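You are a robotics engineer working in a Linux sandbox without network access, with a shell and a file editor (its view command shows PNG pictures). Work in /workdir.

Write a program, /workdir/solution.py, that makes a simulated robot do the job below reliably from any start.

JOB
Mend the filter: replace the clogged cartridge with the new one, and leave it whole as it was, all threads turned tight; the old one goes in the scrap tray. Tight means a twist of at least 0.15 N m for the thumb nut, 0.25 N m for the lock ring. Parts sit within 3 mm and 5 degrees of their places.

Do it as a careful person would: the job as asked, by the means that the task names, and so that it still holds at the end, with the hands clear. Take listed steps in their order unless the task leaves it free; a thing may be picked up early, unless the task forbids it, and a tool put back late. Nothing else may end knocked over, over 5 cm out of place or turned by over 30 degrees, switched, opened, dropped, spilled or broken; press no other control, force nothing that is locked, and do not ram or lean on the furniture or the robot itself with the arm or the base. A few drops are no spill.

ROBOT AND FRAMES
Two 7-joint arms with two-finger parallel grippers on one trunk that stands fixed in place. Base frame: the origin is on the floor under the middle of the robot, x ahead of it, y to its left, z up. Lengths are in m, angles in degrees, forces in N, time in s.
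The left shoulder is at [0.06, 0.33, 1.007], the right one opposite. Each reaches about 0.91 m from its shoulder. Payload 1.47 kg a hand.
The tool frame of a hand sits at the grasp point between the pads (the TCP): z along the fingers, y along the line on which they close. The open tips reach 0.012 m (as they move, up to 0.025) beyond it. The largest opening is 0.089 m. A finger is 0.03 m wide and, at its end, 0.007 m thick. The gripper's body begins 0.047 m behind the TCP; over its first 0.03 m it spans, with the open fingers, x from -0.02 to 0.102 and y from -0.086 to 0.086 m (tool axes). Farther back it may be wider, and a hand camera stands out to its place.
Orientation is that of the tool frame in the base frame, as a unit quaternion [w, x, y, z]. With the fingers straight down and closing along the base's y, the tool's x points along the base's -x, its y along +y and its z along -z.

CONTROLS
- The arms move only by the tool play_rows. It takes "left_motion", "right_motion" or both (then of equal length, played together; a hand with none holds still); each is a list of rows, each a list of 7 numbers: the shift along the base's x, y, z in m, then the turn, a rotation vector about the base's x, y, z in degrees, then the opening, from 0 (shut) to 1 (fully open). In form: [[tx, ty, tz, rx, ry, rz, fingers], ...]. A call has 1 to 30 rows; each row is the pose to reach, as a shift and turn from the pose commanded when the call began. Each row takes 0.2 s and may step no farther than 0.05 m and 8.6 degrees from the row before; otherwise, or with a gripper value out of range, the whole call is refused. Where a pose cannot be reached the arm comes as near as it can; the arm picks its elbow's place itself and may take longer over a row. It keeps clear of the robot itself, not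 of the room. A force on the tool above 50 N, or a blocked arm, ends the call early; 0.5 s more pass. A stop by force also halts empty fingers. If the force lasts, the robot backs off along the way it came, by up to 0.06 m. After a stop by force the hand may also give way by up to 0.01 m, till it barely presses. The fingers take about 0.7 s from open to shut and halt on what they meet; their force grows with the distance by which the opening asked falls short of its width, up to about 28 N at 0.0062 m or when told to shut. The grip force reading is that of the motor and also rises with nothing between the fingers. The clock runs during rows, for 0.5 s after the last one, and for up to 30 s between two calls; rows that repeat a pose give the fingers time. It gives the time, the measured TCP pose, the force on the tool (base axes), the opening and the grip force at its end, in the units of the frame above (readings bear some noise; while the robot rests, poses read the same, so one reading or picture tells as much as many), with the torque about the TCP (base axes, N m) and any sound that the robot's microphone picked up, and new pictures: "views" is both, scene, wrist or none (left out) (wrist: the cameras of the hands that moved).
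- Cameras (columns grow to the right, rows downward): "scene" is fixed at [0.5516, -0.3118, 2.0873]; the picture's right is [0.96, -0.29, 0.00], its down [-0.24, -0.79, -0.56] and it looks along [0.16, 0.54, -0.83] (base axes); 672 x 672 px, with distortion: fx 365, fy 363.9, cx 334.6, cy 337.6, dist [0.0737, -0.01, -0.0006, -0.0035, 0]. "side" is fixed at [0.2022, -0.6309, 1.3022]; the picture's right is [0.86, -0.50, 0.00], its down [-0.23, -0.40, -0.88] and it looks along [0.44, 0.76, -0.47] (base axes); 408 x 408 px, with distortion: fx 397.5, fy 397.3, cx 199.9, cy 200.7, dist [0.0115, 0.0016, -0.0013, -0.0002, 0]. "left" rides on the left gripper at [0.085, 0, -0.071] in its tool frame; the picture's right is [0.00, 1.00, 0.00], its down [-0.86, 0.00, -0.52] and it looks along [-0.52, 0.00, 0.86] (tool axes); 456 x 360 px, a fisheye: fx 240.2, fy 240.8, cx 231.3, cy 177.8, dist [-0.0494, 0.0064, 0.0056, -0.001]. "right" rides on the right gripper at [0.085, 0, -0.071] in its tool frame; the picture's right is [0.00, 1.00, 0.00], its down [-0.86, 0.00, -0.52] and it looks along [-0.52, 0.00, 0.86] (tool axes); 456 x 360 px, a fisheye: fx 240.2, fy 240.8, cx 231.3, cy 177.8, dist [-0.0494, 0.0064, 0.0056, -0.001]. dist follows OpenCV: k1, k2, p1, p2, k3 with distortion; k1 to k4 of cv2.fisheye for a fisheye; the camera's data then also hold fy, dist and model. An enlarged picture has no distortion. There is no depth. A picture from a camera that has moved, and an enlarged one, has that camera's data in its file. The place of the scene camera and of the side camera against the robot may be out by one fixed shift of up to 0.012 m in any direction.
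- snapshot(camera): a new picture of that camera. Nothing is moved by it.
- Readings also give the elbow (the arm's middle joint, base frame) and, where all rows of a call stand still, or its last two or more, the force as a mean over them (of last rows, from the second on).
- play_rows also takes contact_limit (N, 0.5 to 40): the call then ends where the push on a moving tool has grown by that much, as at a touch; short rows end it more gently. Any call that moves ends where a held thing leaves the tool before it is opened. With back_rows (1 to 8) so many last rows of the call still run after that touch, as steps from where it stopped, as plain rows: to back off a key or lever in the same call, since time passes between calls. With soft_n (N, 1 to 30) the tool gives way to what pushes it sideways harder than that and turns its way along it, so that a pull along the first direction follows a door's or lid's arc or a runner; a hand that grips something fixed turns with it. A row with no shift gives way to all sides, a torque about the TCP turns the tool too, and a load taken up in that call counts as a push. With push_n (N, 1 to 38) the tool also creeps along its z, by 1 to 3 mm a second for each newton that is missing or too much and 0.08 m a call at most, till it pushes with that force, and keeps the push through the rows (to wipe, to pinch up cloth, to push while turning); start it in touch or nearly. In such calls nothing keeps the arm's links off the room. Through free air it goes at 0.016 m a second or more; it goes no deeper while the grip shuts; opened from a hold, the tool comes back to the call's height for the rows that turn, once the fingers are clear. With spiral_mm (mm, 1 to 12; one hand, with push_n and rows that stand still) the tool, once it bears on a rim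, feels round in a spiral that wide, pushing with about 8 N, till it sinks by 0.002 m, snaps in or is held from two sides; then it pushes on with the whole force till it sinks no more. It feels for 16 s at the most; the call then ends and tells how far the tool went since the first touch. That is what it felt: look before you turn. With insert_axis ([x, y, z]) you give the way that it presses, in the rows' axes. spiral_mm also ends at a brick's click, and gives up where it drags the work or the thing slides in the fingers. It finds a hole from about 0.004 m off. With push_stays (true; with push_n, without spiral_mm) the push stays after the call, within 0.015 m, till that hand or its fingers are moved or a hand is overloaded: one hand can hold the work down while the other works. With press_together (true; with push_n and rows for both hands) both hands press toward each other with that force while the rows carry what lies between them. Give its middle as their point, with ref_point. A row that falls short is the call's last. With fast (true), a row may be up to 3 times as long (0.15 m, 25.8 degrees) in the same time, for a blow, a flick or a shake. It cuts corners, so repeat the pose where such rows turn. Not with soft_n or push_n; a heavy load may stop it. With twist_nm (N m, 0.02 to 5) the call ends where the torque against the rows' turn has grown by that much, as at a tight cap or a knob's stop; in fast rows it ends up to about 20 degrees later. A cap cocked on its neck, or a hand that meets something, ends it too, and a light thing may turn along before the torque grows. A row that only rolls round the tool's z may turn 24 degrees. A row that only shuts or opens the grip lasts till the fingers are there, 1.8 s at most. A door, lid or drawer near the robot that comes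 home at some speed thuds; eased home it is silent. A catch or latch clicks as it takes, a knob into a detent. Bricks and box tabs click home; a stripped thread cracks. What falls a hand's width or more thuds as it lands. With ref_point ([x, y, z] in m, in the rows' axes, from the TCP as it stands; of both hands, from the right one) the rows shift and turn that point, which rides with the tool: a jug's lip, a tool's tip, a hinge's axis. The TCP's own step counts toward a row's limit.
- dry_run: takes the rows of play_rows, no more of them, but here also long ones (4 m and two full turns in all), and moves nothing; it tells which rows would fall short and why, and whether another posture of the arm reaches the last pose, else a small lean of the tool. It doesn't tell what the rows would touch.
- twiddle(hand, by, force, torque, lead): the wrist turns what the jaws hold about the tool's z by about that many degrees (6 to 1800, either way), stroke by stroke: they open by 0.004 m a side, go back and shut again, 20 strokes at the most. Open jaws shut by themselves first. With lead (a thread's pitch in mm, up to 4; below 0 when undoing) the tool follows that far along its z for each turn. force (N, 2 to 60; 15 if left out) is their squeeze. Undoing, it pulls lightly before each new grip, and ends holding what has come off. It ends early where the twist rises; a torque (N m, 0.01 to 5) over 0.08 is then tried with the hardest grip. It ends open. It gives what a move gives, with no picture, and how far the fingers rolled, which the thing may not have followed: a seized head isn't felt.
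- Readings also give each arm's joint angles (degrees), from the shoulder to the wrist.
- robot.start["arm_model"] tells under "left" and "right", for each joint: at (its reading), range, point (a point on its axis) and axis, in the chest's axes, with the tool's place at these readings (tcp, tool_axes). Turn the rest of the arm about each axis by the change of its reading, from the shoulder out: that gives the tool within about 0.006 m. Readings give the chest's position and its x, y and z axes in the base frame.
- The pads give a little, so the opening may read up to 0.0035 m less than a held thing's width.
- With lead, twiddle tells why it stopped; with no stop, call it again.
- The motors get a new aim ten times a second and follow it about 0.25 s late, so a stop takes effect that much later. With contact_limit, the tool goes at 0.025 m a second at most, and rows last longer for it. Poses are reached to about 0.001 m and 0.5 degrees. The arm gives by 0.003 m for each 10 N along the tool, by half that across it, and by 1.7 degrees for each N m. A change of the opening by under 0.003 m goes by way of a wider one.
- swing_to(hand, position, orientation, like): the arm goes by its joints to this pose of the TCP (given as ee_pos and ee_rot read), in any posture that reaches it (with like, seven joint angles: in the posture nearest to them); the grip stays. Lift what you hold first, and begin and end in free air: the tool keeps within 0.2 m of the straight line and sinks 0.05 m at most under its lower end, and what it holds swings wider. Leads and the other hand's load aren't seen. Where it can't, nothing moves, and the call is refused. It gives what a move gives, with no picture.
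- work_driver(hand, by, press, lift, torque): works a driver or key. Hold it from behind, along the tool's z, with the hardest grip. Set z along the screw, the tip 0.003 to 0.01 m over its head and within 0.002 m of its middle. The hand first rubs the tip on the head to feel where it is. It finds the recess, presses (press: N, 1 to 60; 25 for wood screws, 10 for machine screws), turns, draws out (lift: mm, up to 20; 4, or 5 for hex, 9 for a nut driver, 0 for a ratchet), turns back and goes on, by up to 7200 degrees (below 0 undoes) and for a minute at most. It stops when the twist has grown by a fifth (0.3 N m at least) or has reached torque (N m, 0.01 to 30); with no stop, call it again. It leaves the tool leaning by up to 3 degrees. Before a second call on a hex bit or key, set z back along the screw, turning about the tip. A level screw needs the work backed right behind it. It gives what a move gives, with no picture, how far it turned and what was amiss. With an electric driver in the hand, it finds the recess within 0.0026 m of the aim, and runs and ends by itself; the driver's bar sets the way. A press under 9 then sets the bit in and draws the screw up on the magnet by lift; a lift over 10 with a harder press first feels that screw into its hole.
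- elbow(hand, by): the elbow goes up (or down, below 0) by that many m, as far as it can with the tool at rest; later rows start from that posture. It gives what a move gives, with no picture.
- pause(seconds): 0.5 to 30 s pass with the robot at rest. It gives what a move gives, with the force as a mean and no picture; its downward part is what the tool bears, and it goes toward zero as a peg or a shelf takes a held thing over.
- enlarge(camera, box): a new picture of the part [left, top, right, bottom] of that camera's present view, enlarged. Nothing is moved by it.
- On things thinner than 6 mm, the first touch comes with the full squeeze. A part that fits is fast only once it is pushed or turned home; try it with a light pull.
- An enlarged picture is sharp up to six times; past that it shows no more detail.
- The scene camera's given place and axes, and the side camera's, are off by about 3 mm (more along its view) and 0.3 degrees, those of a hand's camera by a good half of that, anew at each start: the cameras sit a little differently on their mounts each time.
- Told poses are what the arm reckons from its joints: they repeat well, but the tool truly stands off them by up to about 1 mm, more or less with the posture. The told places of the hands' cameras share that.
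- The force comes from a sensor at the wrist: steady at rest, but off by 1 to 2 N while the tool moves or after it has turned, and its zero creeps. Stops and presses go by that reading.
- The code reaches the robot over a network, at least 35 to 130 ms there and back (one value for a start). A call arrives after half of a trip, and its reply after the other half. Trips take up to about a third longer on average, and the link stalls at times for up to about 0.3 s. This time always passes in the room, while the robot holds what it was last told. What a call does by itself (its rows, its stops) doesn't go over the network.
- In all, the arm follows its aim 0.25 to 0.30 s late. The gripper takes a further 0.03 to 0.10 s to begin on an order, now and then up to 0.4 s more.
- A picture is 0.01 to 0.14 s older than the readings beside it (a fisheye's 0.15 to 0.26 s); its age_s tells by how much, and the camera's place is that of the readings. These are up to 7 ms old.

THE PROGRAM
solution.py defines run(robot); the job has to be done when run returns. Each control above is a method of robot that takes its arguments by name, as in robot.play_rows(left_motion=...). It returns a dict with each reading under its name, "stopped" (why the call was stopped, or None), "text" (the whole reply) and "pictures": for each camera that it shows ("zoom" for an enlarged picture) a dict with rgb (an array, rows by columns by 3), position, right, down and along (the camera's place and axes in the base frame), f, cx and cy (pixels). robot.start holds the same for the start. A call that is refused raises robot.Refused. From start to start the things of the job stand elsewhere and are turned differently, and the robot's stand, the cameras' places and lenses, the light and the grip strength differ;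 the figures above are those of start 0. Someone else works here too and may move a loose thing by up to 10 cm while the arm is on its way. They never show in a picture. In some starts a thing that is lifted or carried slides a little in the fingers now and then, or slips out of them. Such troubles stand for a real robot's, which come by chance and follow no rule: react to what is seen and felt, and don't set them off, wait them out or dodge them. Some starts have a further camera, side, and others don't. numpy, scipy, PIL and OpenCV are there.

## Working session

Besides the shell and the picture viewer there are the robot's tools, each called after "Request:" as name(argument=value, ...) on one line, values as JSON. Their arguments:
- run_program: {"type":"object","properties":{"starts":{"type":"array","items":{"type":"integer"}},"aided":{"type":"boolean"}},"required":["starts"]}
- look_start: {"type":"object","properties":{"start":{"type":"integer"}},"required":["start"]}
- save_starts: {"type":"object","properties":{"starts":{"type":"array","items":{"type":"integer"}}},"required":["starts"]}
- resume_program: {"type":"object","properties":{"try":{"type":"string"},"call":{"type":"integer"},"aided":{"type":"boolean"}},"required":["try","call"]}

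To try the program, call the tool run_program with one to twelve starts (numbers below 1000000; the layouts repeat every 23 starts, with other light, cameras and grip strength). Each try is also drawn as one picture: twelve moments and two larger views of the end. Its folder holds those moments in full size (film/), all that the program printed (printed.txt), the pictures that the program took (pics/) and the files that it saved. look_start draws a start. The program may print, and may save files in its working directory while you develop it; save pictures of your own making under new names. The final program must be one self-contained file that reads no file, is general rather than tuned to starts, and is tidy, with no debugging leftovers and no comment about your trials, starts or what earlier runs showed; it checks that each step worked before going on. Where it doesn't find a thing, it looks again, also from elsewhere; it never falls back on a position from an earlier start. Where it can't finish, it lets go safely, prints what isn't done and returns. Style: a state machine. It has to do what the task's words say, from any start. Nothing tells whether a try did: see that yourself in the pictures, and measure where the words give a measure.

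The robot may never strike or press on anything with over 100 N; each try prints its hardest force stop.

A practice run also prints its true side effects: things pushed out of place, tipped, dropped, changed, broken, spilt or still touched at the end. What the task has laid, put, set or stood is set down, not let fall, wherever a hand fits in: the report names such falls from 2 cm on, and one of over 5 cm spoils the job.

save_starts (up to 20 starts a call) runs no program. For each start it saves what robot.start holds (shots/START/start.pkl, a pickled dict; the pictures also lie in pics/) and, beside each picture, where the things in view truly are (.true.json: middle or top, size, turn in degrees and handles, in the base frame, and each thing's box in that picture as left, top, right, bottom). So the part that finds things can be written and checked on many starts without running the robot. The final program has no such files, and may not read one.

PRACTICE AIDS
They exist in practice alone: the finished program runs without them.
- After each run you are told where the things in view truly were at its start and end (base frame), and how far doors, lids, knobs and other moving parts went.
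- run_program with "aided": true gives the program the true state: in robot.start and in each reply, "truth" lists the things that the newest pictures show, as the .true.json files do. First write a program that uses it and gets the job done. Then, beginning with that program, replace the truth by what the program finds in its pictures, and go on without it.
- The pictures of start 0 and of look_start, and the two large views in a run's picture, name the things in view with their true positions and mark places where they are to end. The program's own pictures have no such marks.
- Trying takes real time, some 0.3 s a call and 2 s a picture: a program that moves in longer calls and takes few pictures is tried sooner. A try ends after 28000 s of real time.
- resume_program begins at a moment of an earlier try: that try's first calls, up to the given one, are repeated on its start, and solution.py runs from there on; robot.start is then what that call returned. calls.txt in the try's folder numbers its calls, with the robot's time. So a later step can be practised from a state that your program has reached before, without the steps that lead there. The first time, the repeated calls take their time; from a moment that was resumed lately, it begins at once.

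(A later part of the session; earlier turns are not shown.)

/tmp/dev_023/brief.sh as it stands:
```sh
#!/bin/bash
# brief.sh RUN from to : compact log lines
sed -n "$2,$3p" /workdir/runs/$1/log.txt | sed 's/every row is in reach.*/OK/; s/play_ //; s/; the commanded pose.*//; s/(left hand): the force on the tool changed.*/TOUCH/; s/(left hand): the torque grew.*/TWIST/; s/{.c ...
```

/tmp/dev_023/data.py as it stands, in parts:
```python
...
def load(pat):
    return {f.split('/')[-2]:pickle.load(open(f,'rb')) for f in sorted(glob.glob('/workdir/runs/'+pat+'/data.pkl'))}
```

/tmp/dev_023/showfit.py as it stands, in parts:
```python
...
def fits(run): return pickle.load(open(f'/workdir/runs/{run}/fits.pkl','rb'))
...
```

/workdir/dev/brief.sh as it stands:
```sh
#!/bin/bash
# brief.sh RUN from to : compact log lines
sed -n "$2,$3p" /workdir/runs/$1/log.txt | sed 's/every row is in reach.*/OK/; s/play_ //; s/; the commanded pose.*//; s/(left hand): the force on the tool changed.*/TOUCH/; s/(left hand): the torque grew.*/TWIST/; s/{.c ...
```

```bash
cd /workdir; W=260 dev/brief.sh 023_start72 124 284
```

```text
===== undo_nut t 194.9 call 103
104 set_opening<approach<undo_nut t=196.2 p=[0.6746,0.0222,0.8968] h=-26.6 a=69.9 F=[0.2,-0.2,0.0] Tz=0.0 w=0.0401
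105 move<approach<undo_nut t=198.9 p=[0.7246,0.1493,0.9585] h=-15.2 a=89.9 F=[0.3,-0.1,0.0] Tz=-0.01 w=0.0401
106 enlar look<find_axis<approach<undo_nut 
      FIT#13 thumb nut c=[0.7244 0.1494 0.9035] tilt=0 hd=0 score=0.74 moved=0.2 true=[0.724,0.149,0.904] tilt 0 err=[ 0.4  0.4 -0.5] 0.1s
      FIT#14 rod's tip c=[0.7244 0.1495 0.9095] tilt=0 hd=0 score=0.96 moved=0.1 true=[0.724,0.149,0.829] tilt 0 err=[ 0.4  0.5 80.5] 0.0s
107 feel<approach<undo_nut t=201.5 p=[0.7237,0.1496,0.9245] h=-15.2 a=89.9 F=[0.1,0.2,0.1] Tz=0.01 w=0.0401
108 dry_r reaches<limit_to_reach<approach<undo_nut OK
109 dry_r reaches<limit_to_reach<approach<undo_nut OK
110 swivel<regrip<undo<undo_nut t=204.3 p=[0.7243,0.15,0.9252] h=-150.3 a=90.4 F=[-0.3,-0.1,0.4] Tz=-0.02 w=0.0401
111 set_opening<shut_on<regrip<undo t=205.6 p=[0.7251,0.1494,0.9258] h=-150.3 a=90.4 F=[2.4,-0.9,1.3] Tz=-0.04 w=0.0245
112 swivel<undo<undo_nut t=209.3 p=[0.7248,0.1482,0.9265] h=120.2 a=90.3 F=[1.9,-2.1,1.9] Tz=-0.02 w=0.0245
113 set_opening<release<regrip<undo t=210.3 p=[0.7242,0.1497,0.9256] h=119.7 a=90.3 F=[0.0,0.1,-0.3] Tz=0.01 w=0.0425
114 swivel<regrip<undo<undo_nut t=214.0 p=[0.7244,0.1493,0.9261] h=-150.1 a=90.1 F=[0.0,0.0,-0.2] Tz=0.0 w=0.0425
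115 set_opening<shut_on<regrip<undo t=215.3 p=[0.7242,0.1493,0.9259] h=-150.0 a=90.1 F=[0.1,-0.1,-0.2] Tz=0.0 w=0.0245
116 swivel<undo<undo_nut t=219.0 p=[0.7245,0.1489,0.9268] h=120.2 a=90.1 F=[-1.6,-1.3,0.2] Tz=0.02 w=0.0245
117 set_opening<release<regrip<undo t=220.3 p=[0.7246,0.149,0.9268] h=119.7 a=90.1 F=[0.4,-0.2,-0.3] Tz=0.0 w=0.0425
118 swivel<regrip<undo<undo_nut t=224.0 p=[0.7248,0.15,0.9263] h=-150.1 a=90.2 F=[0.1,0.0,0.1] Tz=0.01 w=0.0425
119 set_opening<shut_on<regrip<undo t=225.3 p=[0.7251,0.1496,0.9265] h=-150.0 a=90.2 F=[0.8,-1.4,0.3] Tz=-0.01 w=0.0245
120 swivel<undo<undo_nut t=229.0 p=[0.7243,0.1486,0.9274] h=120.1 a=90.4 F=[-1.1,-2.1,-0.1] Tz=0.0 w=0.0245
121 set_opening<release<regrip<undo t=230.1 p=[0.7245,0.1495,0.9272] h=119.8 a=90.4 F=[0.5,0.2,-0.3] Tz=0.0 w=0.0425
122 swivel<regrip<undo<undo_nut t=233.8 p=[0.7244,0.1494,0.9273] h=-150.3 a=90.1 F=[-0.1,-0.2,-0.2] Tz=0.0 w=0.0425
123 set_opening<shut_on<regrip<undo t=234.8 p=[0.7245,0.149,0.9274] h=-150.2 a=90.1 F=[0.5,-0.7,0.0] Tz=-0.01 w=0.0245
124 swivel<undo<undo_nut t=238.5 p=[0.7242,0.1491,0.9279] h=119.7 a=90.3 F=[-0.3,-0.8,0.2] Tz=-0.02 w=0.0245
125 set_opening<release<regrip<undo t=239.6 p=[0.7242,0.1492,0.9279] h=119.7 a=90.3 F=[0.2,0.0,0.0] Tz=0.01 w=0.0425
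126 swivel<regrip<undo<undo_nut t=243.3 p=[0.7244,0.1496,0.9278] h=-150.3 a=90.3 F=[0.0,0.1,0.2] Tz=0.0 w=0.0425
127 set_opening<shut_on<regrip<undo t=244.6 p=[0.7245,0.1494,0.9278] h=-150.2 a=90.4 F=[0.6,-0.4,0.0] Tz=0.0 w=0.0245
128 swivel<undo<undo_nut t=248.3 p=[0.7244,0.1489,0.9287] h=120.2 a=90.4 F=[-0.8,-1.2,-0.4] Tz=0.03 w=0.0245
129 set_opening<release<regrip<undo t=249.4 p=[0.7247,0.1493,0.93] h=120.0 a=90.0 F=[0.1,0.2,-0.1] Tz=0.0 w=0.0425
130 swivel<regrip<undo<undo_nut t=253.1 p=[0.7242,0.1493,0.9288] h=-150.1 a=90.1 F=[-0.4,-0.2,0.0] Tz=0.0 w=0.0425
131 set_opening<shut_on<regrip<undo t=254.5 p=[0.7245,0.1492,0.9288] h=-150.0 a=90.0 F=[1.0,-1.3,-0.2] Tz=-0.01 w=0.0245
132 swivel<undo<undo_nut t=258.2 p=[0.7243,0.1493,0.93] h=119.9 a=90.2 F=[-0.1,-0.3,0.4] Tz=0.03 w=0.0245
133 set_opening<release<regrip<undo t=259.5 p=[0.7243,0.1493,0.93] h=119.7 a=90.1 F=[0.1,-0.1,-0.3] Tz=0.01 w=0.0425
134 swivel<regrip<undo<undo_nut t=263.2 p=[0.7247,0.1496,0.9298] h=-150.2 a=90.1 F=[0.2,0.1,-0.1] Tz=-0.01 w=0.0425
135 set_opening<shut_on<regrip<undo t=264.5 p=[0.7248,0.1496,0.9299] h=-150.1 a=90.1 F=[0.5,-0.5,0.0] Tz=0.0 w=0.0245
136 swivel<undo<undo_nut t=268.2 p=[0.7246,0.149,0.9305] h=119.9 a=90.3 F=[-1.1,-2.0,-0.3] Tz=-0.01 w=0.0245
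137 set_opening<release<regrip<undo t=269.3 p=[0.7244,0.1491,0.9308] h=119.9 a=90.0 F=[0.1,0.1,-0.1] Tz=0.0 w=0.0425
138 swivel<regrip<undo<undo_nut t=273.0 p=[0.7246,0.1492,0.9313] h=-150.0 a=89.9 F=[0.1,0.0,0.0] Tz=0.0 w=0.0425
139 set_opening<shut_on<regrip<undo t=274.7 p=[0.7247,0.1494,0.9313] h=-149.9 a=90.0 F=[-0.4,0.5,0.0] Tz=-0.01 w=0.0245
140 swivel<undo<undo_nut t=278.4 p=[0.7245,0.149,0.9322] h=120.0 a=90.2 F=[1.0,-0.7,-0.2] Tz=0.03 w=0.0245
141 move<comes_free<undo<undo_nut t=279.5 p=[0.7245,0.149,0.9322] h=119.8 a=90.2 F=[0.9,-0.7,-5.6] Tz=0.01 w=0.0245
142 move<comes_free<undo<undo_nut t=280.6 p=[0.7245,0.149,0.9322] h=119.8 a=90.3 F=[-0.1,0.1,-1.9] Tz=-0.01 w=0.0245
143 set_opening<release<regrip<undo t=281.7 p=[0.7246,0.149,0.9323] h=119.8 a=90.3 F=[0.0,0.1,-0.2] Tz=0.0 w=0.0425
144 swivel<regrip<undo<undo_nut t=285.4 p=[0.7245,0.1499,0.9322] h=-150.2 a=90.2 F=[0.0,0.2,-0.1] Tz=0.0 w=0.0425
145 set_opening<shut_on<regrip<undo t=286.4 p=[0.7247,0.1495,0.9322] h=-150.2 a=90.2 F=[0.8,-0.8,-0.1] Tz=-0.01 w=0.0245
146 swivel<undo<undo_nut t=290.1 p=[0.7241,0.1492,0.9322] h=119.8 a=90.1 F=[0.3,-0.3,0.1] Tz=0.0 w=0.0245
147 move<comes_free<undo<undo_nut t=291.2 p=[0.7242,0.1494,0.9348] h=119.8 a=90.1 F=[0.1,0.2,-0.8] Tz=0.0 w=0.0245
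148 move<comes_free<undo<undo_nut t=292.3 p=[0.7241,0.1491,0.9322] h=119.7 a=90.1 F=[0.2,0.1,-0.6] Tz=0.01 w=0.0245
===== park_nut t 292.3 call 148
149 feel<lift<take_off<park_nut t=294.1 p=[0.7246,0.1489,0.9475] h=119.8 a=90.1 F=[-0.3,0.0,-0.6] Tz=-0.01 w=0.0245
150 move<lift<take_off<park_nut t=295.4 p=[0.7236,0.1496,0.9653] h=119.8 a=90.1 F=[-0.3,-0.2,-0.6] Tz=0.0 w=0.0245
151 dry_r reaches<choose<park<take_off OK
152 move<set_down<park<take_off t=297.9 p=[0.7235,0.1495,0.9653] h=119.8 a=90.1 F=[-0.2,0.1,-0.3] Tz=-0.01 w=0.0 stopped in row 1 (left hand): the held thing left the tool
153 pause move<set_down<park<take_off t=299.5 p=[0.7235,0.1494,0.9653] h=119.8 a=90.1 F=[-0.4,0.0,-0.3] Tz=-0.01 w=0.0
!!!!! park_nut Setback the thumb nut slipped out
154 set_opening<release<clear_hand<attempt t=300.9 p=[0.7235,0.1495,0.9653] h=119.8 a=90.1 F=[-0.1,0.0,-0.3] Tz=-0.01 w=0.018
155 move<clear_hand<attempt t=302.0 p=[0.7235,0.1495,0.9653] h=119.8 a=90.1 F=[-0.2,-0.2,-0.2] Tz=-0.01 w=0.018
156 move<is_seated<clear_hand<attempt t=303.1 p=[0.7235,0.1495,0.9653] h=119.8 a=90.1 F=[-0.3,0.0,-0.2] Tz=-0.01 w=0.018
157 move<misfit<_mis<is_seated t=308.2 p=[0.7247,0.1494,0.9586] h=-15.3 a=90.1 F=[0.1,-0.1,-0.4] Tz=0.01 w=0.018
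158 set_opening<misfit<_mis<is_seated t=309.3 p=[0.7247,0.1494,0.9585] h=-15.3 a=90.1 F=[0.0,-0.1,-0.2] Tz=0.01 w=0.0109
159 feel<misfit<_mis<is_seated t=311.1 p=[0.7242,0.1495,0.9425] h=-15.3 a=90.2 F=[-0.3,-0.1,0.6] Tz=0.0 w=0.0109 stopped in row 5 TOUCH
160 move<misfit<_mis<is_seated t=312.2 p=[0.7243,0.1493,0.9581] h=-15.3 a=90.1 F=[0.0,0.2,-0.1] Tz=-0.01 w=0.0109
      MISFIT thumb nut 8.5
161 move<withdraw<go_aloft<clear_hand t=314.7 p=[0.5424,0.199,1.0299] h=-15.4 a=90.1 F=[0.2,-0.2,0.1] Tz=0.0 w=0.0109
162 swing swing<go_aloft<clear_hand<attempt t=316.2 p=[0.5302,0.1794,1.1199] h=0.0 a=60.3 F=[0.3,-0.5,0.3] Tz=0.03 w=0.0109
===== park_nut t 316.2 call 162
163 set_opening<take_from_filter<pick<take_off t=317.3 p=[0.5298,0.1796,1.12] h=0.1 a=59.9 F=[0.0,0.0,-0.1] Tz=0.0 w=0.0401
164 move<take_from_filter<pick<take_off t=320.6 p=[0.7243,0.1498,0.9585] h=-15.2 a=89.8 F=[0.3,0.0,0.2] Tz=0.0 w=0.0401
165 enlar look<find_axis<take_from_filter<pick 
      FIT#15 thumb nut c=[0.7254 0.1495 0.912 ] tilt=0 hd=0 score=0.77 moved=1.0 true=[0.724,0.15,0.911] tilt 0 err=[ 1.4 -0.5  1. ] 0.1s
      FIT#16 rod's tip c=[0.7235 0.1489 0.9095] tilt=0 hd=0 score=0.42 moved=2.0 true=[0.724,0.15,0.829] tilt 0 err=[-0.5 -1.1 80.5] 0.0s
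166 feel<take<take_from_filter<pick t=322.9 p=[0.7245,0.1493,0.9339] h=-15.2 a=90.0 F=[0.0,0.2,0.1] Tz=0.0 w=0.0401
167 set_opening<shut_on<take<take_from_filter t=324.0 p=[0.7245,0.1493,0.9337] h=-15.2 a=90.0 F=[-0.1,0.0,0.0] Tz=0.01 w=0.0241
168 feel<lift<take_off<park_nut t=325.3 p=[0.7245,0.1495,0.9327] h=-15.2 a=90.1 F=[-0.2,0.0,-0.1] Tz=0.0 w=0.0231 stopped in row 3 TOUCH
169 set_opening<release<lift<take_off t=326.4 p=[0.7245,0.1493,0.9337] h=-15.2 a=90.1 F=[-0.1,0.0,-0.1] Tz=0.0 w=0.0411
!!!!! park_nut Stuck the thumb nut does not come free
170 move<clear_hand<attempt t=327.9 p=[0.724,0.1496,0.9594] h=-15.2 a=90.1 F=[-0.2,-0.2,-0.1] Tz=0.0 w=0.0411
171 move<withdraw<go_aloft<clear_hand t=330.4 p=[0.5428,0.1991,1.031] h=-15.3 a=90.0 F=[-0.1,-0.1,0.0] Tz=0.0 w=0.0411
172 swing swing<go_aloft<clear_hand<attempt t=331.9 p=[0.5298,0.1798,1.1199] h=0.0 a=59.9 F=[-0.4,-0.1,0.0] Tz=0.0 w=0.0411
===== undo_nut t 331.9 call 172
173 set_opening<approach<undo_nut t=333.4 p=[0.53,0.1797,1.1199] h=-0.1 a=60.0 F=[-0.3,0.1,-0.1] Tz=-0.01 w=0.0401
174 move<approach<undo_nut t=336.7 p=[0.7245,0.1494,0.958] h=-15.3 a=90.0 F=[0.2,0.2,-0.1] Tz=0.0 w=0.0401
175 enlar look<find_axis<approach<undo_nut 
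      FIT#17 thumb nut c=[0.7248 0.1501 0.9114] tilt=0 hd=0 score=0.75 moved=0.7 true=[0.724,0.15,0.911] tilt 0 err=[0.8 0.1 0.4] 0.1s
      FIT#18 rod's tip c=[0.7242 0.1503 0.9095] tilt=0 hd=0 score=0.50 moved=0.6 true=[0.724,0.15,0.829] tilt 0 err=[ 0.2  0.3 80.5] 0.0s
176 feel<approach<undo_nut t=339.1 p=[0.7244,0.1495,0.9333] h=-15.3 a=90.0 F=[-0.1,0.0,0.2] Tz=0.0 w=0.0401
177 dry_r reaches<limit_to_reach<approach<undo_nut OK
178 dry_r reaches<limit_to_reach<approach<undo_nut OK
179 swivel<regrip<undo<undo_nut t=341.9 p=[0.7248,0.1491,0.9331] h=-150.3 a=90.1 F=[-0.2,0.0,0.3] Tz=-0.02 w=0.0401
180 set_opening<shut_on<regrip<undo t=343.2 p=[0.7247,0.1494,0.9327] h=-150.3 a=89.9 F=[-0.9,0.5,0.8] Tz=-0.02 w=0.0231
181 swivel<undo<undo_nut t=346.9 p=[0.7244,0.1495,0.933] h=119.6 a=90.1 F=[-0.3,0.0,0.1] Tz=-0.01 w=0.0245
182 move<comes_free<undo<undo_nut t=348.1 p=[0.7245,0.1497,0.936] h=119.5 a=90.0 F=[0.0,0.1,-0.8] Tz=0.01 w=0.0245
183 move<comes_free<undo<undo_nut t=349.2 p=[0.7243,0.1493,0.9331] h=120.0 a=90.1 F=[0.3,0.0,0.0] Tz=-0.01 w=0.0245
===== park_nut t 349.2 call 183
184 feel<lift<take_off<park_nut t=350.5 p=[0.7243,0.1493,0.9329] h=120.0 a=90.1 F=[-0.3,0.1,-0.5] Tz=-0.01 w=0.0245 stopped in row 3 TOUCH
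185 set_opening<release<lift<take_off t=351.6 p=[0.7244,0.1493,0.9334] h=120.0 a=90.1 F=[0.0,0.1,-0.1] Tz=0.0 w=0.0425
!!!!! park_nut Stuck the thumb nut does not come free
186 move<clear_hand<attempt t=352.9 p=[0.724,0.1499,0.9589] h=120.0 a=90.1 F=[0.1,-0.2,-0.1] Tz=-0.01 w=0.0425
187 move<withdraw<go_aloft<clear_hand t=355.4 p=[0.5424,0.1989,1.03] h=120.0 a=90.1 F=[0.1,0.0,-0.1] Tz=-0.01 w=0.0425
188 swing swing<go_aloft<clear_hand<attempt t=358.2 p=[0.5297,0.1797,1.1198] h=-0.1 a=60.0 F=[0.0,-0.1,-0.2] Tz=0.02 w=0.0425
===== undo_nut t 358.2 call 188
189 set_opening<approach<undo_nut t=359.7 p=[0.5302,0.1798,1.1195] h=0.0 a=60.0 F=[0.0,-0.2,-0.6] Tz=0.02 w=0.0408
190 move<approach<undo_nut t=363.0 p=[0.724,0.1495,0.9584] h=-15.3 a=90.1 F=[0.2,0.0,-0.4] Tz=0.0 w=0.0408
191 enlar look<find_axis<approach<undo_nut 
      FIT#19 thumb nut c=[0.7249 0.1499 0.9114] tilt=0 hd=0 score=0.76 moved=0.6 true=[0.724,0.15,0.911] tilt 0 err=[ 0.9 -0.1  0.4] 0.1s
      FIT#20 rod's tip c=[0.7268 0.1497 0.9095] tilt=0 hd=0 score=0.36 moved=2.0 true=[0.724,0.15,0.829] tilt 0 err=[ 2.8 -0.3 80.5] 0.0s
192 feel<approach<undo_nut t=365.4 p=[0.7249,0.1495,0.9327] h=-15.3 a=90.1 F=[-0.2,0.0,0.4] Tz=0.0 w=0.0408
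193 dry_r reaches<limit_to_reach<approach<undo_nut OK
194 dry_r reaches<limit_to_reach<approach<undo_nut OK
195 swivel<regrip<undo<undo_nut t=368.1 p=[0.7249,0.1495,0.9324] h=-150.2 a=89.9 F=[-0.3,-0.2,0.6] Tz=-0.02 w=0.0408
196 set_opening<shut_on<regrip<undo t=369.2 p=[0.725,0.1497,0.9324] h=-150.1 a=89.9 F=[-0.3,0.0,0.6] Tz=-0.02 w=0.0245
197 swivel<undo<undo_nut t=372.9 p=[0.7244,0.1491,0.9328] h=119.9 a=90.0 F=[-0.1,0.3,-0.3] Tz=-0.02 w=0.0245
198 move<comes_free<undo<undo_nut t=374.2 p=[0.7245,0.1493,0.936] h=119.9 a=90.1 F=[0.1,0.0,-0.7] Tz=0.0 w=0.0245
199 move<comes_free<undo<undo_nut t=375.3 p=[0.7246,0.1492,0.9331] h=119.7 a=90.1 F=[-0.2,0.2,0.4] Tz=0.0 w=0.0245
===== park_nut t 375.3 call 199
200 feel<lift<take_off<park_nut t=376.6 p=[0.7245,0.1492,0.9323] h=119.7 a=90.1 F=[0.3,0.0,-1.8] Tz=0.0 w=0.0241 stopped in row 3 TOUCH
201 set_opening<release<lift<take_off t=377.7 p=[0.7244,0.1494,0.9336] h=119.9 a=90.1 F=[-0.2,0.0,0.0] Tz=0.0 w=0.0422
!!!!! park_nut Stuck the thumb nut does not come free
202 move<clear_hand<attempt t=378.9 p=[0.7244,0.1495,0.9592] h=119.9 a=90.1 F=[0.2,0.0,-0.3] Tz=-0.01 w=0.0422
203 move<withdraw<go_aloft<clear_hand t=381.4 p=[0.5426,0.1992,1.0304] h=119.8 a=90.1 F=[-0.2,0.1,-0.1] Tz=0.0 w=0.0422
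204 swing swing<go_aloft<clear_hand<attempt t=384.3 p=[0.5303,0.1803,1.1199] h=-0.2 a=60.1 F=[0.2,0.1,-0.8] Tz=0.0 w=0.0422
===== undo_nut t 384.3 call 204
205 set_opening<approach<undo_nut t=385.8 p=[0.5303,0.1799,1.1196] h=-0.2 a=60.1 F=[-0.3,0.1,-0.5] Tz=0.0 w=0.0405
206 move<approach<undo_nut t=389.1 p=[0.7242,0.1493,0.9585] h=-15.2 a=90.0 F=[0.3,0.1,-0.5] Tz=0.01 w=0.0405
207 enlar look<find_axis<approach<undo_nut 
      FIT#21 thumb nut c=[0.7249 0.1499 0.9114] tilt=0 hd=0 score=0.76 moved=0.7 true=[0.724,0.15,0.911] tilt 0 err=[ 0.9 -0.1  0.4] 0.2s
      FIT#22 rod's tip c=[0.7212 0.1502 0.9095] tilt=0 hd=0 score=0.62 moved=3.7 true=[0.724,0.15,0.829] tilt 0 err=[-2.8  0.2 80.5] 0.1s
208 feel<approach<undo_nut t=391.4 p=[0.7218,0.1501,0.9329] h=-15.2 a=90.0 F=[0.1,-0.1,0.0] Tz=0.0 w=0.0405
209 dry_r reaches<limit_to_reach<approach<undo_nut OK
210 dry_r reaches<limit_to_reach<approach<undo_nut OK
211 swivel<regrip<undo<undo_nut t=394.4 p=[0.7215,0.1498,0.9324] h=-150.3 a=90.1 F=[-0.2,-0.2,-0.2] Tz=-0.02 w=0.0405
212 set_opening<shut_on<regrip<undo t=395.7 p=[0.7215,0.1479,0.9328] h=-150.5 a=90.1 F=[0.8,-2.8,0.3] Tz=-0.04 w=0.0231
213 swivel<undo<undo_nut t=399.4 p=[0.7178,0.1433,0.9334] h=118.9 a=90.3 F=[-8.8,-4.8,1.2] Tz=-0.29 w=0.0231
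214 move<comes_free<undo<undo_nut t=400.5 p=[0.7181,0.1439,0.9335] h=119.1 a=90.2 F=[-6.0,-5.1,-1.6] Tz=-0.23 w=0.0231
215 move<comes_free<undo<undo_nut t=401.6 p=[0.7181,0.1436,0.9334] h=119.1 a=90.2 F=[-7.7,-5.0,1.8] Tz=-0.19 w=0.0231
216 set_opening<release<regrip<undo t=403.5 p=[0.7175,0.1411,0.9328] h=118.9 a=90.3 F=[0.1,0.2,0.0] Tz=0.0 w=0.0411
217 swivel<regrip<undo<undo_nut t=407.2 p=[0.7225,0.1435,0.934] h=-150.6 a=89.9 F=[6.3,-8.6,-1.0] Tz=0.12 w=0.0432
218 set_opening<shut_on<regrip<undo t=408.4 p=[0.7221,0.1454,0.9337] h=-150.6 a=90.0 F=[5.8,-6.1,-0.2] Tz=0.11 w=0.0231
219 swivel<undo<undo_nut t=412.1 p=[0.7258,0.1502,0.936] h=119.3 a=90.6 F=[10.8,-0.9,0.7] Tz=-0.11 w=0.0231
220 move<comes_free<undo<undo_nut t=413.2 p=[0.7253,0.1503,0.9361] h=119.4 a=90.5 F=[10.2,-1.1,-2.2] Tz=-0.1 w=0.0231
221 move<comes_free<undo<undo_nut t=414.3 p=[0.7249,0.1503,0.9365] h=119.4 a=90.6 F=[10.8,-1.1,1.0] Tz=-0.09 w=0.0231
222 set_opening<release<regrip<undo t=415.9 p=[0.7249,0.1504,0.9365] h=119.4 a=90.4 F=[0.3,0.2,-0.1] Tz=0.01 w=0.0411
223 swivel<regrip<undo<undo_nut t=419.6 p=[0.7213,0.1499,0.9324] h=-150.5 a=90.1 F=[-0.2,0.2,-0.1] Tz=0.0 w=0.0411
224 set_opening<shut_on<regrip<undo t=420.8 p=[0.7203,0.1555,0.9321] h=-150.0 a=90.1 F=[-6.1,7.3,1.1] Tz=0.05 w=0.0231
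225 swivel<undo<undo_nut t=424.5 p=[0.7235,0.1578,0.9339] h=120.3 a=89.6 F=[2.1,7.4,0.9] Tz=0.03 w=0.0231
226 move<comes_free<undo<undo_nut t=425.6 p=[0.7234,0.1574,0.9354] h=120.3 a=89.5 F=[2.6,6.6,-1.1] Tz=0.02 w=0.0231
227 move<comes_free<undo<undo_nut t=426.7 p=[0.7233,0.1576,0.934] h=120.3 a=89.6 F=[2.2,7.4,0.7] Tz=0.03 w=0.0231
===== park_nut t 426.7 call 227
228 feel<lift<take_off<park_nut t=428.4 p=[0.7214,0.1503,0.9476] h=119.7 a=89.9 F=[0.3,0.2,-0.5] Tz=0.0 w=0.0231
229 move<lift<take_off<park_nut t=429.7 p=[0.7213,0.1497,0.9661] h=119.7 a=89.9 F=[0.1,0.1,-0.4] Tz=0.0 w=0.0231
230 dry_r reaches<choose<park<take_off OK
231 move<set_down<park<take_off t=438.1 p=[0.6004,0.1202,0.8298] h=-21.0 a=89.8 F=[0.3,-0.1,-0.4] Tz=0.01 w=0.0231
232 move<set_down<park<take_off t=439.4 p=[0.6002,0.12,0.7988] h=-21.1 a=89.8 F=[0.2,0.2,-0.6] Tz=0.01 w=0.0231
233 feel<set_down<park<take_off t=441.9 p=[0.5999,0.1202,0.7767] h=-21.1 a=89.9 F=[-0.3,0.1,0.0] Tz=0.0 w=0.0231 stopped in row 10 TOUCH
234 set_opening<release<set_down<park t=443.0 p=[0.5998,0.1203,0.7766] h=-21.1 a=89.9 F=[0.0,0.0,-0.1] Tz=0.01 w=0.0411
235 move<set_down<park<take_off t=444.5 p=[0.6001,0.1204,0.8313] h=-21.1 a=89.8 F=[-0.1,0.1,0.0] Tz=0.0 w=0.0411
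236 enlar look<sight<set_down<park 
      FIT#23 thumb nut c=[0.5968 0.1222 0.7545] tilt=0 hd=0 score=0.76 moved=3.9 true=[0.597,0.122,0.755] tilt 0 err=[-0.2  0.2 -0.5] 0.3s
===== park_disc t 444.5 call 236
237 set_opening<take_from_filter<pick<take_off t=445.6 p=[0.6001,0.1203,0.8311] h=-21.1 a=89.8 F=[-0.2,0.1,0.2] Tz=0.0 w=0.0493
238 move<take_from_filter<pick<take_off t=448.7 p=[0.7213,0.1504,0.9579] h=-15.3 a=90.2 F=[0.0,0.1,0.0] Tz=0.0 w=0.0493
```

```bash
cd /workdir; cat > dev/turns.py <<'E'
import pickle,sys
for run in sys.argv[1:]:
    F=pickle.load(open(f'/workdir/runs/{run}/fits.pkl','rb')); last=None; out=[]
    for i,f in enumerate(F):
        t=f['truth'].get('filter head')
        if t:
            k=(t['centre'][0],t['centre'][1],t.get('turn'),t.get('tilt'))
            if last is None or abs(k[0]-last[0])>.0015 or abs(k[1]-last[1])>.0015 or abs(k[2]-last[2])>1.5: out.append((f['n'],k)); last=k
    print(run,out)
E
python3 - <<'E'
import pickle
F=pickle.load(open('/workdir/runs/023_start72/fits.pkl','rb'))
print(F[20]['truth'].get('filter head'))
E
python3 dev/turns.py $(ls runs | grep -E "^023|^019"); grep -h "dome does not come free" runs/*/printed.txt | wc -l
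```

```text
{'name': 'filter head', 'centre': [0.724, 0.15, 0.829], 'size': [0.16, 0.11, 0.161], 'yaw': -51.0, 'tilt': 0, 'foot_top_z': [0.749, 0.91]}
0Traceback (most recent call last):
  File "/workdir/dev/turns.py", line 8, in <module>
    if last is None or abs(k[0]-last[0])>.0015 or abs(k[1]-last[1])>.0015 or abs(k[2]-last[2])>1.5: out.append((f['n'],k)); last=k
                                                                                 ~~~~^~~~~~~~
TypeError: unsupported operand type(s) for -: 'NoneType' and 'NoneType'
```

```bash
cd /workdir; sed -i "s/t.get('turn')/t.get('yaw')/" dev/turns.py; python3 dev/turns.py $(ls runs | grep -E "^023|^019")
```

```text
019_start60 [(4, (0.667, 0.203, -82.0, 0)), (491, (0.669, 0.204, -80.0, 0)), (523, (0.667, 0.205, -79.0, 0)), (619, (0.669, 0.205, -79.0, 0)), (737, (0.67, 0.202, -82.0, 0))]
019_start61 [(4, (0.713, 0.19, -99.0, 0)), (147, (0.715, 0.19, -98.0, 0)), (551, (0.712, 0.191, -99.0, 0))]
019_start62 [(4, (0.645, 0.366, -65.0, 0))]
019_start63 [(4, (0.68, 0.162, -54.0, 0)), (92, (0.675, 0.165, -54.0, 0))]
019_start64 [(4, (0.704, 0.107, -112.0, 0)), (77, (0.706, 0.108, -112.0, 0))]
019_start65 [(4, (0.62, 0.157, -104.0, 0)), (140, (0.622, 0.158, -104.0, 0))]
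019_start66 [(4, (0.701, 0.183, -109.0, 0)), (141, (0.703, 0.183, -109.0, 0))]
019_start67 [(4, (0.719, 0.28, -130.0, 0)), (104, (0.722, 0.283, -130.0, 0))]
019_start68 [(4, (0.629, 0.237, -68.0, 0))]
019_start69 [(4, (0.687, 0.11, -45.0, 0)), (87, (0.68, 0.114, -45.0, 0))]
019_start70 [(4, (0.651, 0.323, -87.0, 0)), (151, (0.653, 0.324, -87.0, 0))]
019_start71 [(4, (0.721, 0.27, -90.0, 0))]
023_start72 [(4, (0.723, 0.149, -51.0, 0)), (236, (0.726, 0.159, -3.0, 0))]
023_start73 [(4, (0.701, 0.115, -100.0, 0))]
023_start74 [(4, (0.702, 0.219, -87.0, 0)), (77, (0.704, 0.22, -87.0, 0))]
023_start75 [(4, (0.645, 0.184, -61.0, 0)), (433, (0.647, 0.184, -61.0, 0))]
023_start76 [(4, (0.682, 0.116, -113.0, 0)), (333, (0.684, 0.116, -113.0, 0))]
023_start77 [(4, (0.667, 0.122, -88.0, 0)), (167, (0.669, 0.122, -88.0, 0))]
023_start78 [(4, (0.705, 0.248, -106.0, 0)), (75, (0.707, 0.249, -106.0, 0))]
023_start79 [(4, (0.724, 0.284, -114.0, 0)), (141, (0.726, 0.284, -114.0, 0))]
023_start80 [(4, (0.671, 0.224, -113.0, 0)), (147, (0.673, 0.225, -113.0, 0))]
023_start81 [(4, (0.65, 0.168, -126.0, 0))]
023_start82 [(4, (0.674, 0.117, -75.0, 0)), (557, (0.675, 0.119, -75.0, 0))]
023_start83 [(4, (0.667, 0.203, -82.0, 0))]
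```

```bash
cd /workdir; for s in 74 77 80 82 83; do echo "--- $s"; cat runs/023_start$s/printed.txt; done; grep -n -E "=====|!!!!!|INJECTED" runs/023_start74/log.txt
```

```text
--- 74
PARK_NUT: the thumb nut slipped out
injected ('park_disc', 'move', 'set_down', 1, 0.6356721686189957)
PARK_DISC: the end disc slipped out
injected ('fit_new', 'move', 'lift', 1, 0.935388217387815)
FIT_NEW: the new cartridge slipped out
injected ('fit_new', 'move', 'thread_on', 1, 0.5077295660837772)
FIT_NEW: the new cartridge slipped out
FIT_NUT: the thumb nut slipped out
FIT_NUT: the thumb nut slipped out
FIT_NUT: the thumb nut slipped out
The filter is mended.
visits {'PARK_NUT': 2, 'PARK_DISC': 2, 'FIT_NEW': 5, 'FIT_NUT': 10} real 2206
--- 77
injected ('park_dome', 'move', 'set_down', 1, 0.6203542147055469)
PARK_DOME: the dome slipped out
PARK_NUT: the thumb nut slipped out
PARK_NUT: the thumb nut does not come free
PARK_NUT: the thumb nut does not come free
injected ('fit_disc', 'move', 'lift', 1, 0.4366473419140706)
FIT_DISC: the end disc slipped out
injected ('fit_disc', 'move', 'thread_on', 1, 0.5845798390036102)
FIT_DISC: the end disc slipped out
The filter is mended.
visits {'PARK_DOME': 2, 'UNDO_NUT': 3, 'PARK_NUT': 4, 'FIT_DISC': 4} real 1775
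--- 80
injected ('park_nut', 'move', 'set_down', 1, 0.36714231934469715)
PARK_NUT: the thumb nut slipped out
FIT_DISC: the fingers missed the end disc
injected ('fit_nut', 'move', 'lift', 1, 0.7016947330608864)
FIT_NUT: the thumb nut slipped out
injected ('fit_dome', 'move', 'thread_on', 1, 0.5996448762028864)
FIT_DOME: the dome slipped out
FIT_DOME: no way was found to set the dome down
The filter is mended.
visits {'PARK_NUT': 2, 'FIT_DISC': 2, 'FIT_NUT': 5, 'FIT_DOME': 3} real 1880
--- 82
injected ('park_nut', 'move', 'set_down', 1, 0.5969166603666795)
PARK_NUT: the thumb nut slipped out
PARK_NUT: the fingers missed the thumb nut
injected ('fit_disc', 'move', 'thread_on', 1, 0.42410423942698894)
FIT_DISC: the end disc slipped out
FIT_DISC: the end disc keeps eluding the hand
FIT_DISC: the fingers missed the end disc
FIT_DISC: the end disc cannot be reached
FIT_DISC: the end disc cannot be reached
injected ('fit_nut', 'move', 'lift', 1, 0.4048042562159847)
FIT_NUT: the thumb nut slipped out
The filter is mended.
visits {'PARK_NUT': 4, 'FIT_DISC': 7, 'FIT_NUT': 2} real 2017
--- 83
injected ('park_nut', 'move', 'set_down', 1, 0.4079334173963925)
PARK_NUT: the thumb nut slipped out
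PARK_DISC: the end disc slipped out
PARK_DISC: the end disc cannot be reached
PARK_DISC: the end disc cannot be reached
PARK_DISC: the end disc cannot be reached
PARK_DISC: the end disc cannot be reached
PARK_DISC: the end disc is nowhere to be seen
PARK_DISC: the end disc is nowhere to be seen
PARK_DISC: the end disc is nowhere to be seen
PARK_DISC: the end disc is nowhere to be seen
PARK_DISC: the end disc is nowhere to be seen
PARK_DISC: the end disc is nowhere to be seen
PARK_DISC: the end disc is nowhere to be seen
PARK_DISC: the end disc is nowhere to be seen
PARK_DISC: the end disc is nowhere to be seen
PARK_DISC: the end disc is nowhere to be seen
PARK_DISC: the end disc is nowhere to be seen
Gave up at PARK_DISC. Not done: putting the clogged cartridge in the scrap tray; fitting the new cartridge; putting the end disc back; tightening the thumb nut; putting the dome back; tightening the lock ring
visits {'PARK_NUT': 2, 'PARK_DISC': 16} real 1470
2:===== survey t 3.0 call 1
11:===== calibrate t 8.8 call 7
37:===== undo_ring t 34.5 call 21
91:===== park_dome t 152.7 call 74
108:===== undo_nut t 177.9 call 87
150:===== park_nut t 261.5 call 126
156:!!!!! park_nut Setback the thumb nut slipped out
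161:===== park_nut t 275.1 call 135
185:===== park_disc t 305.9 call 154
196:      INJECTED DROP ('park_disc', 'move', 'set_down', 1, 0.6356721686189957)
198:!!!!! park_disc Setback the end disc slipped out
203:===== park_disc t 333.2 call 170
226:===== scrap_old t 361.2 call 189
244:===== fit_new t 393.3 call 204
256:      INJECTED DROP ('fit_new', 'move', 'lift', 1, 0.935388217387815)
258:!!!!! fit_new Setback the new cartridge slipped out
263:===== fit_new t 420.3 call 221
294:===== fit_new t 466.8 call 244
307:      INJECTED DROP ('fit_new', 'move', 'thread_on', 1, 0.5077295660837772)
309:!!!!! fit_new Setback the new cartridge slipped out
321:===== fit_new t 508.9 call 268
382:===== fit_new t 590.8 call 309
410:===== fit_disc t 633.4 call 331
438:===== fit_nut t 671.9 call 353
463:!!!!! fit_nut Setback the thumb nut slipped out
468:===== fit_nut t 713.1 call 376
502:===== fit_nut t 756.8 call 402
514:!!!!! fit_nut Setback the thumb nut slipped out
519:===== fit_nut t 780.0 call 416
553:===== fit_nut t 823.4 call 442
571:===== fit_nut t 851.5 call 457
582:!!!!! fit_nut Setback the thumb nut slipped out
587:===== fit_nut t 874.9 call 470
621:===== fit_nut t 919.8 call 496
639:===== fit_nut t 947.7 call 511
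657:===== fit_nut t 976.4 call 526
678:===== tighten_nut t 1002.6 call 541
734:===== fit_dome t 1111.3 call 594
763:===== tighten_ring t 1152.2 call 616
837:===== check t 1294.9 call 687
```

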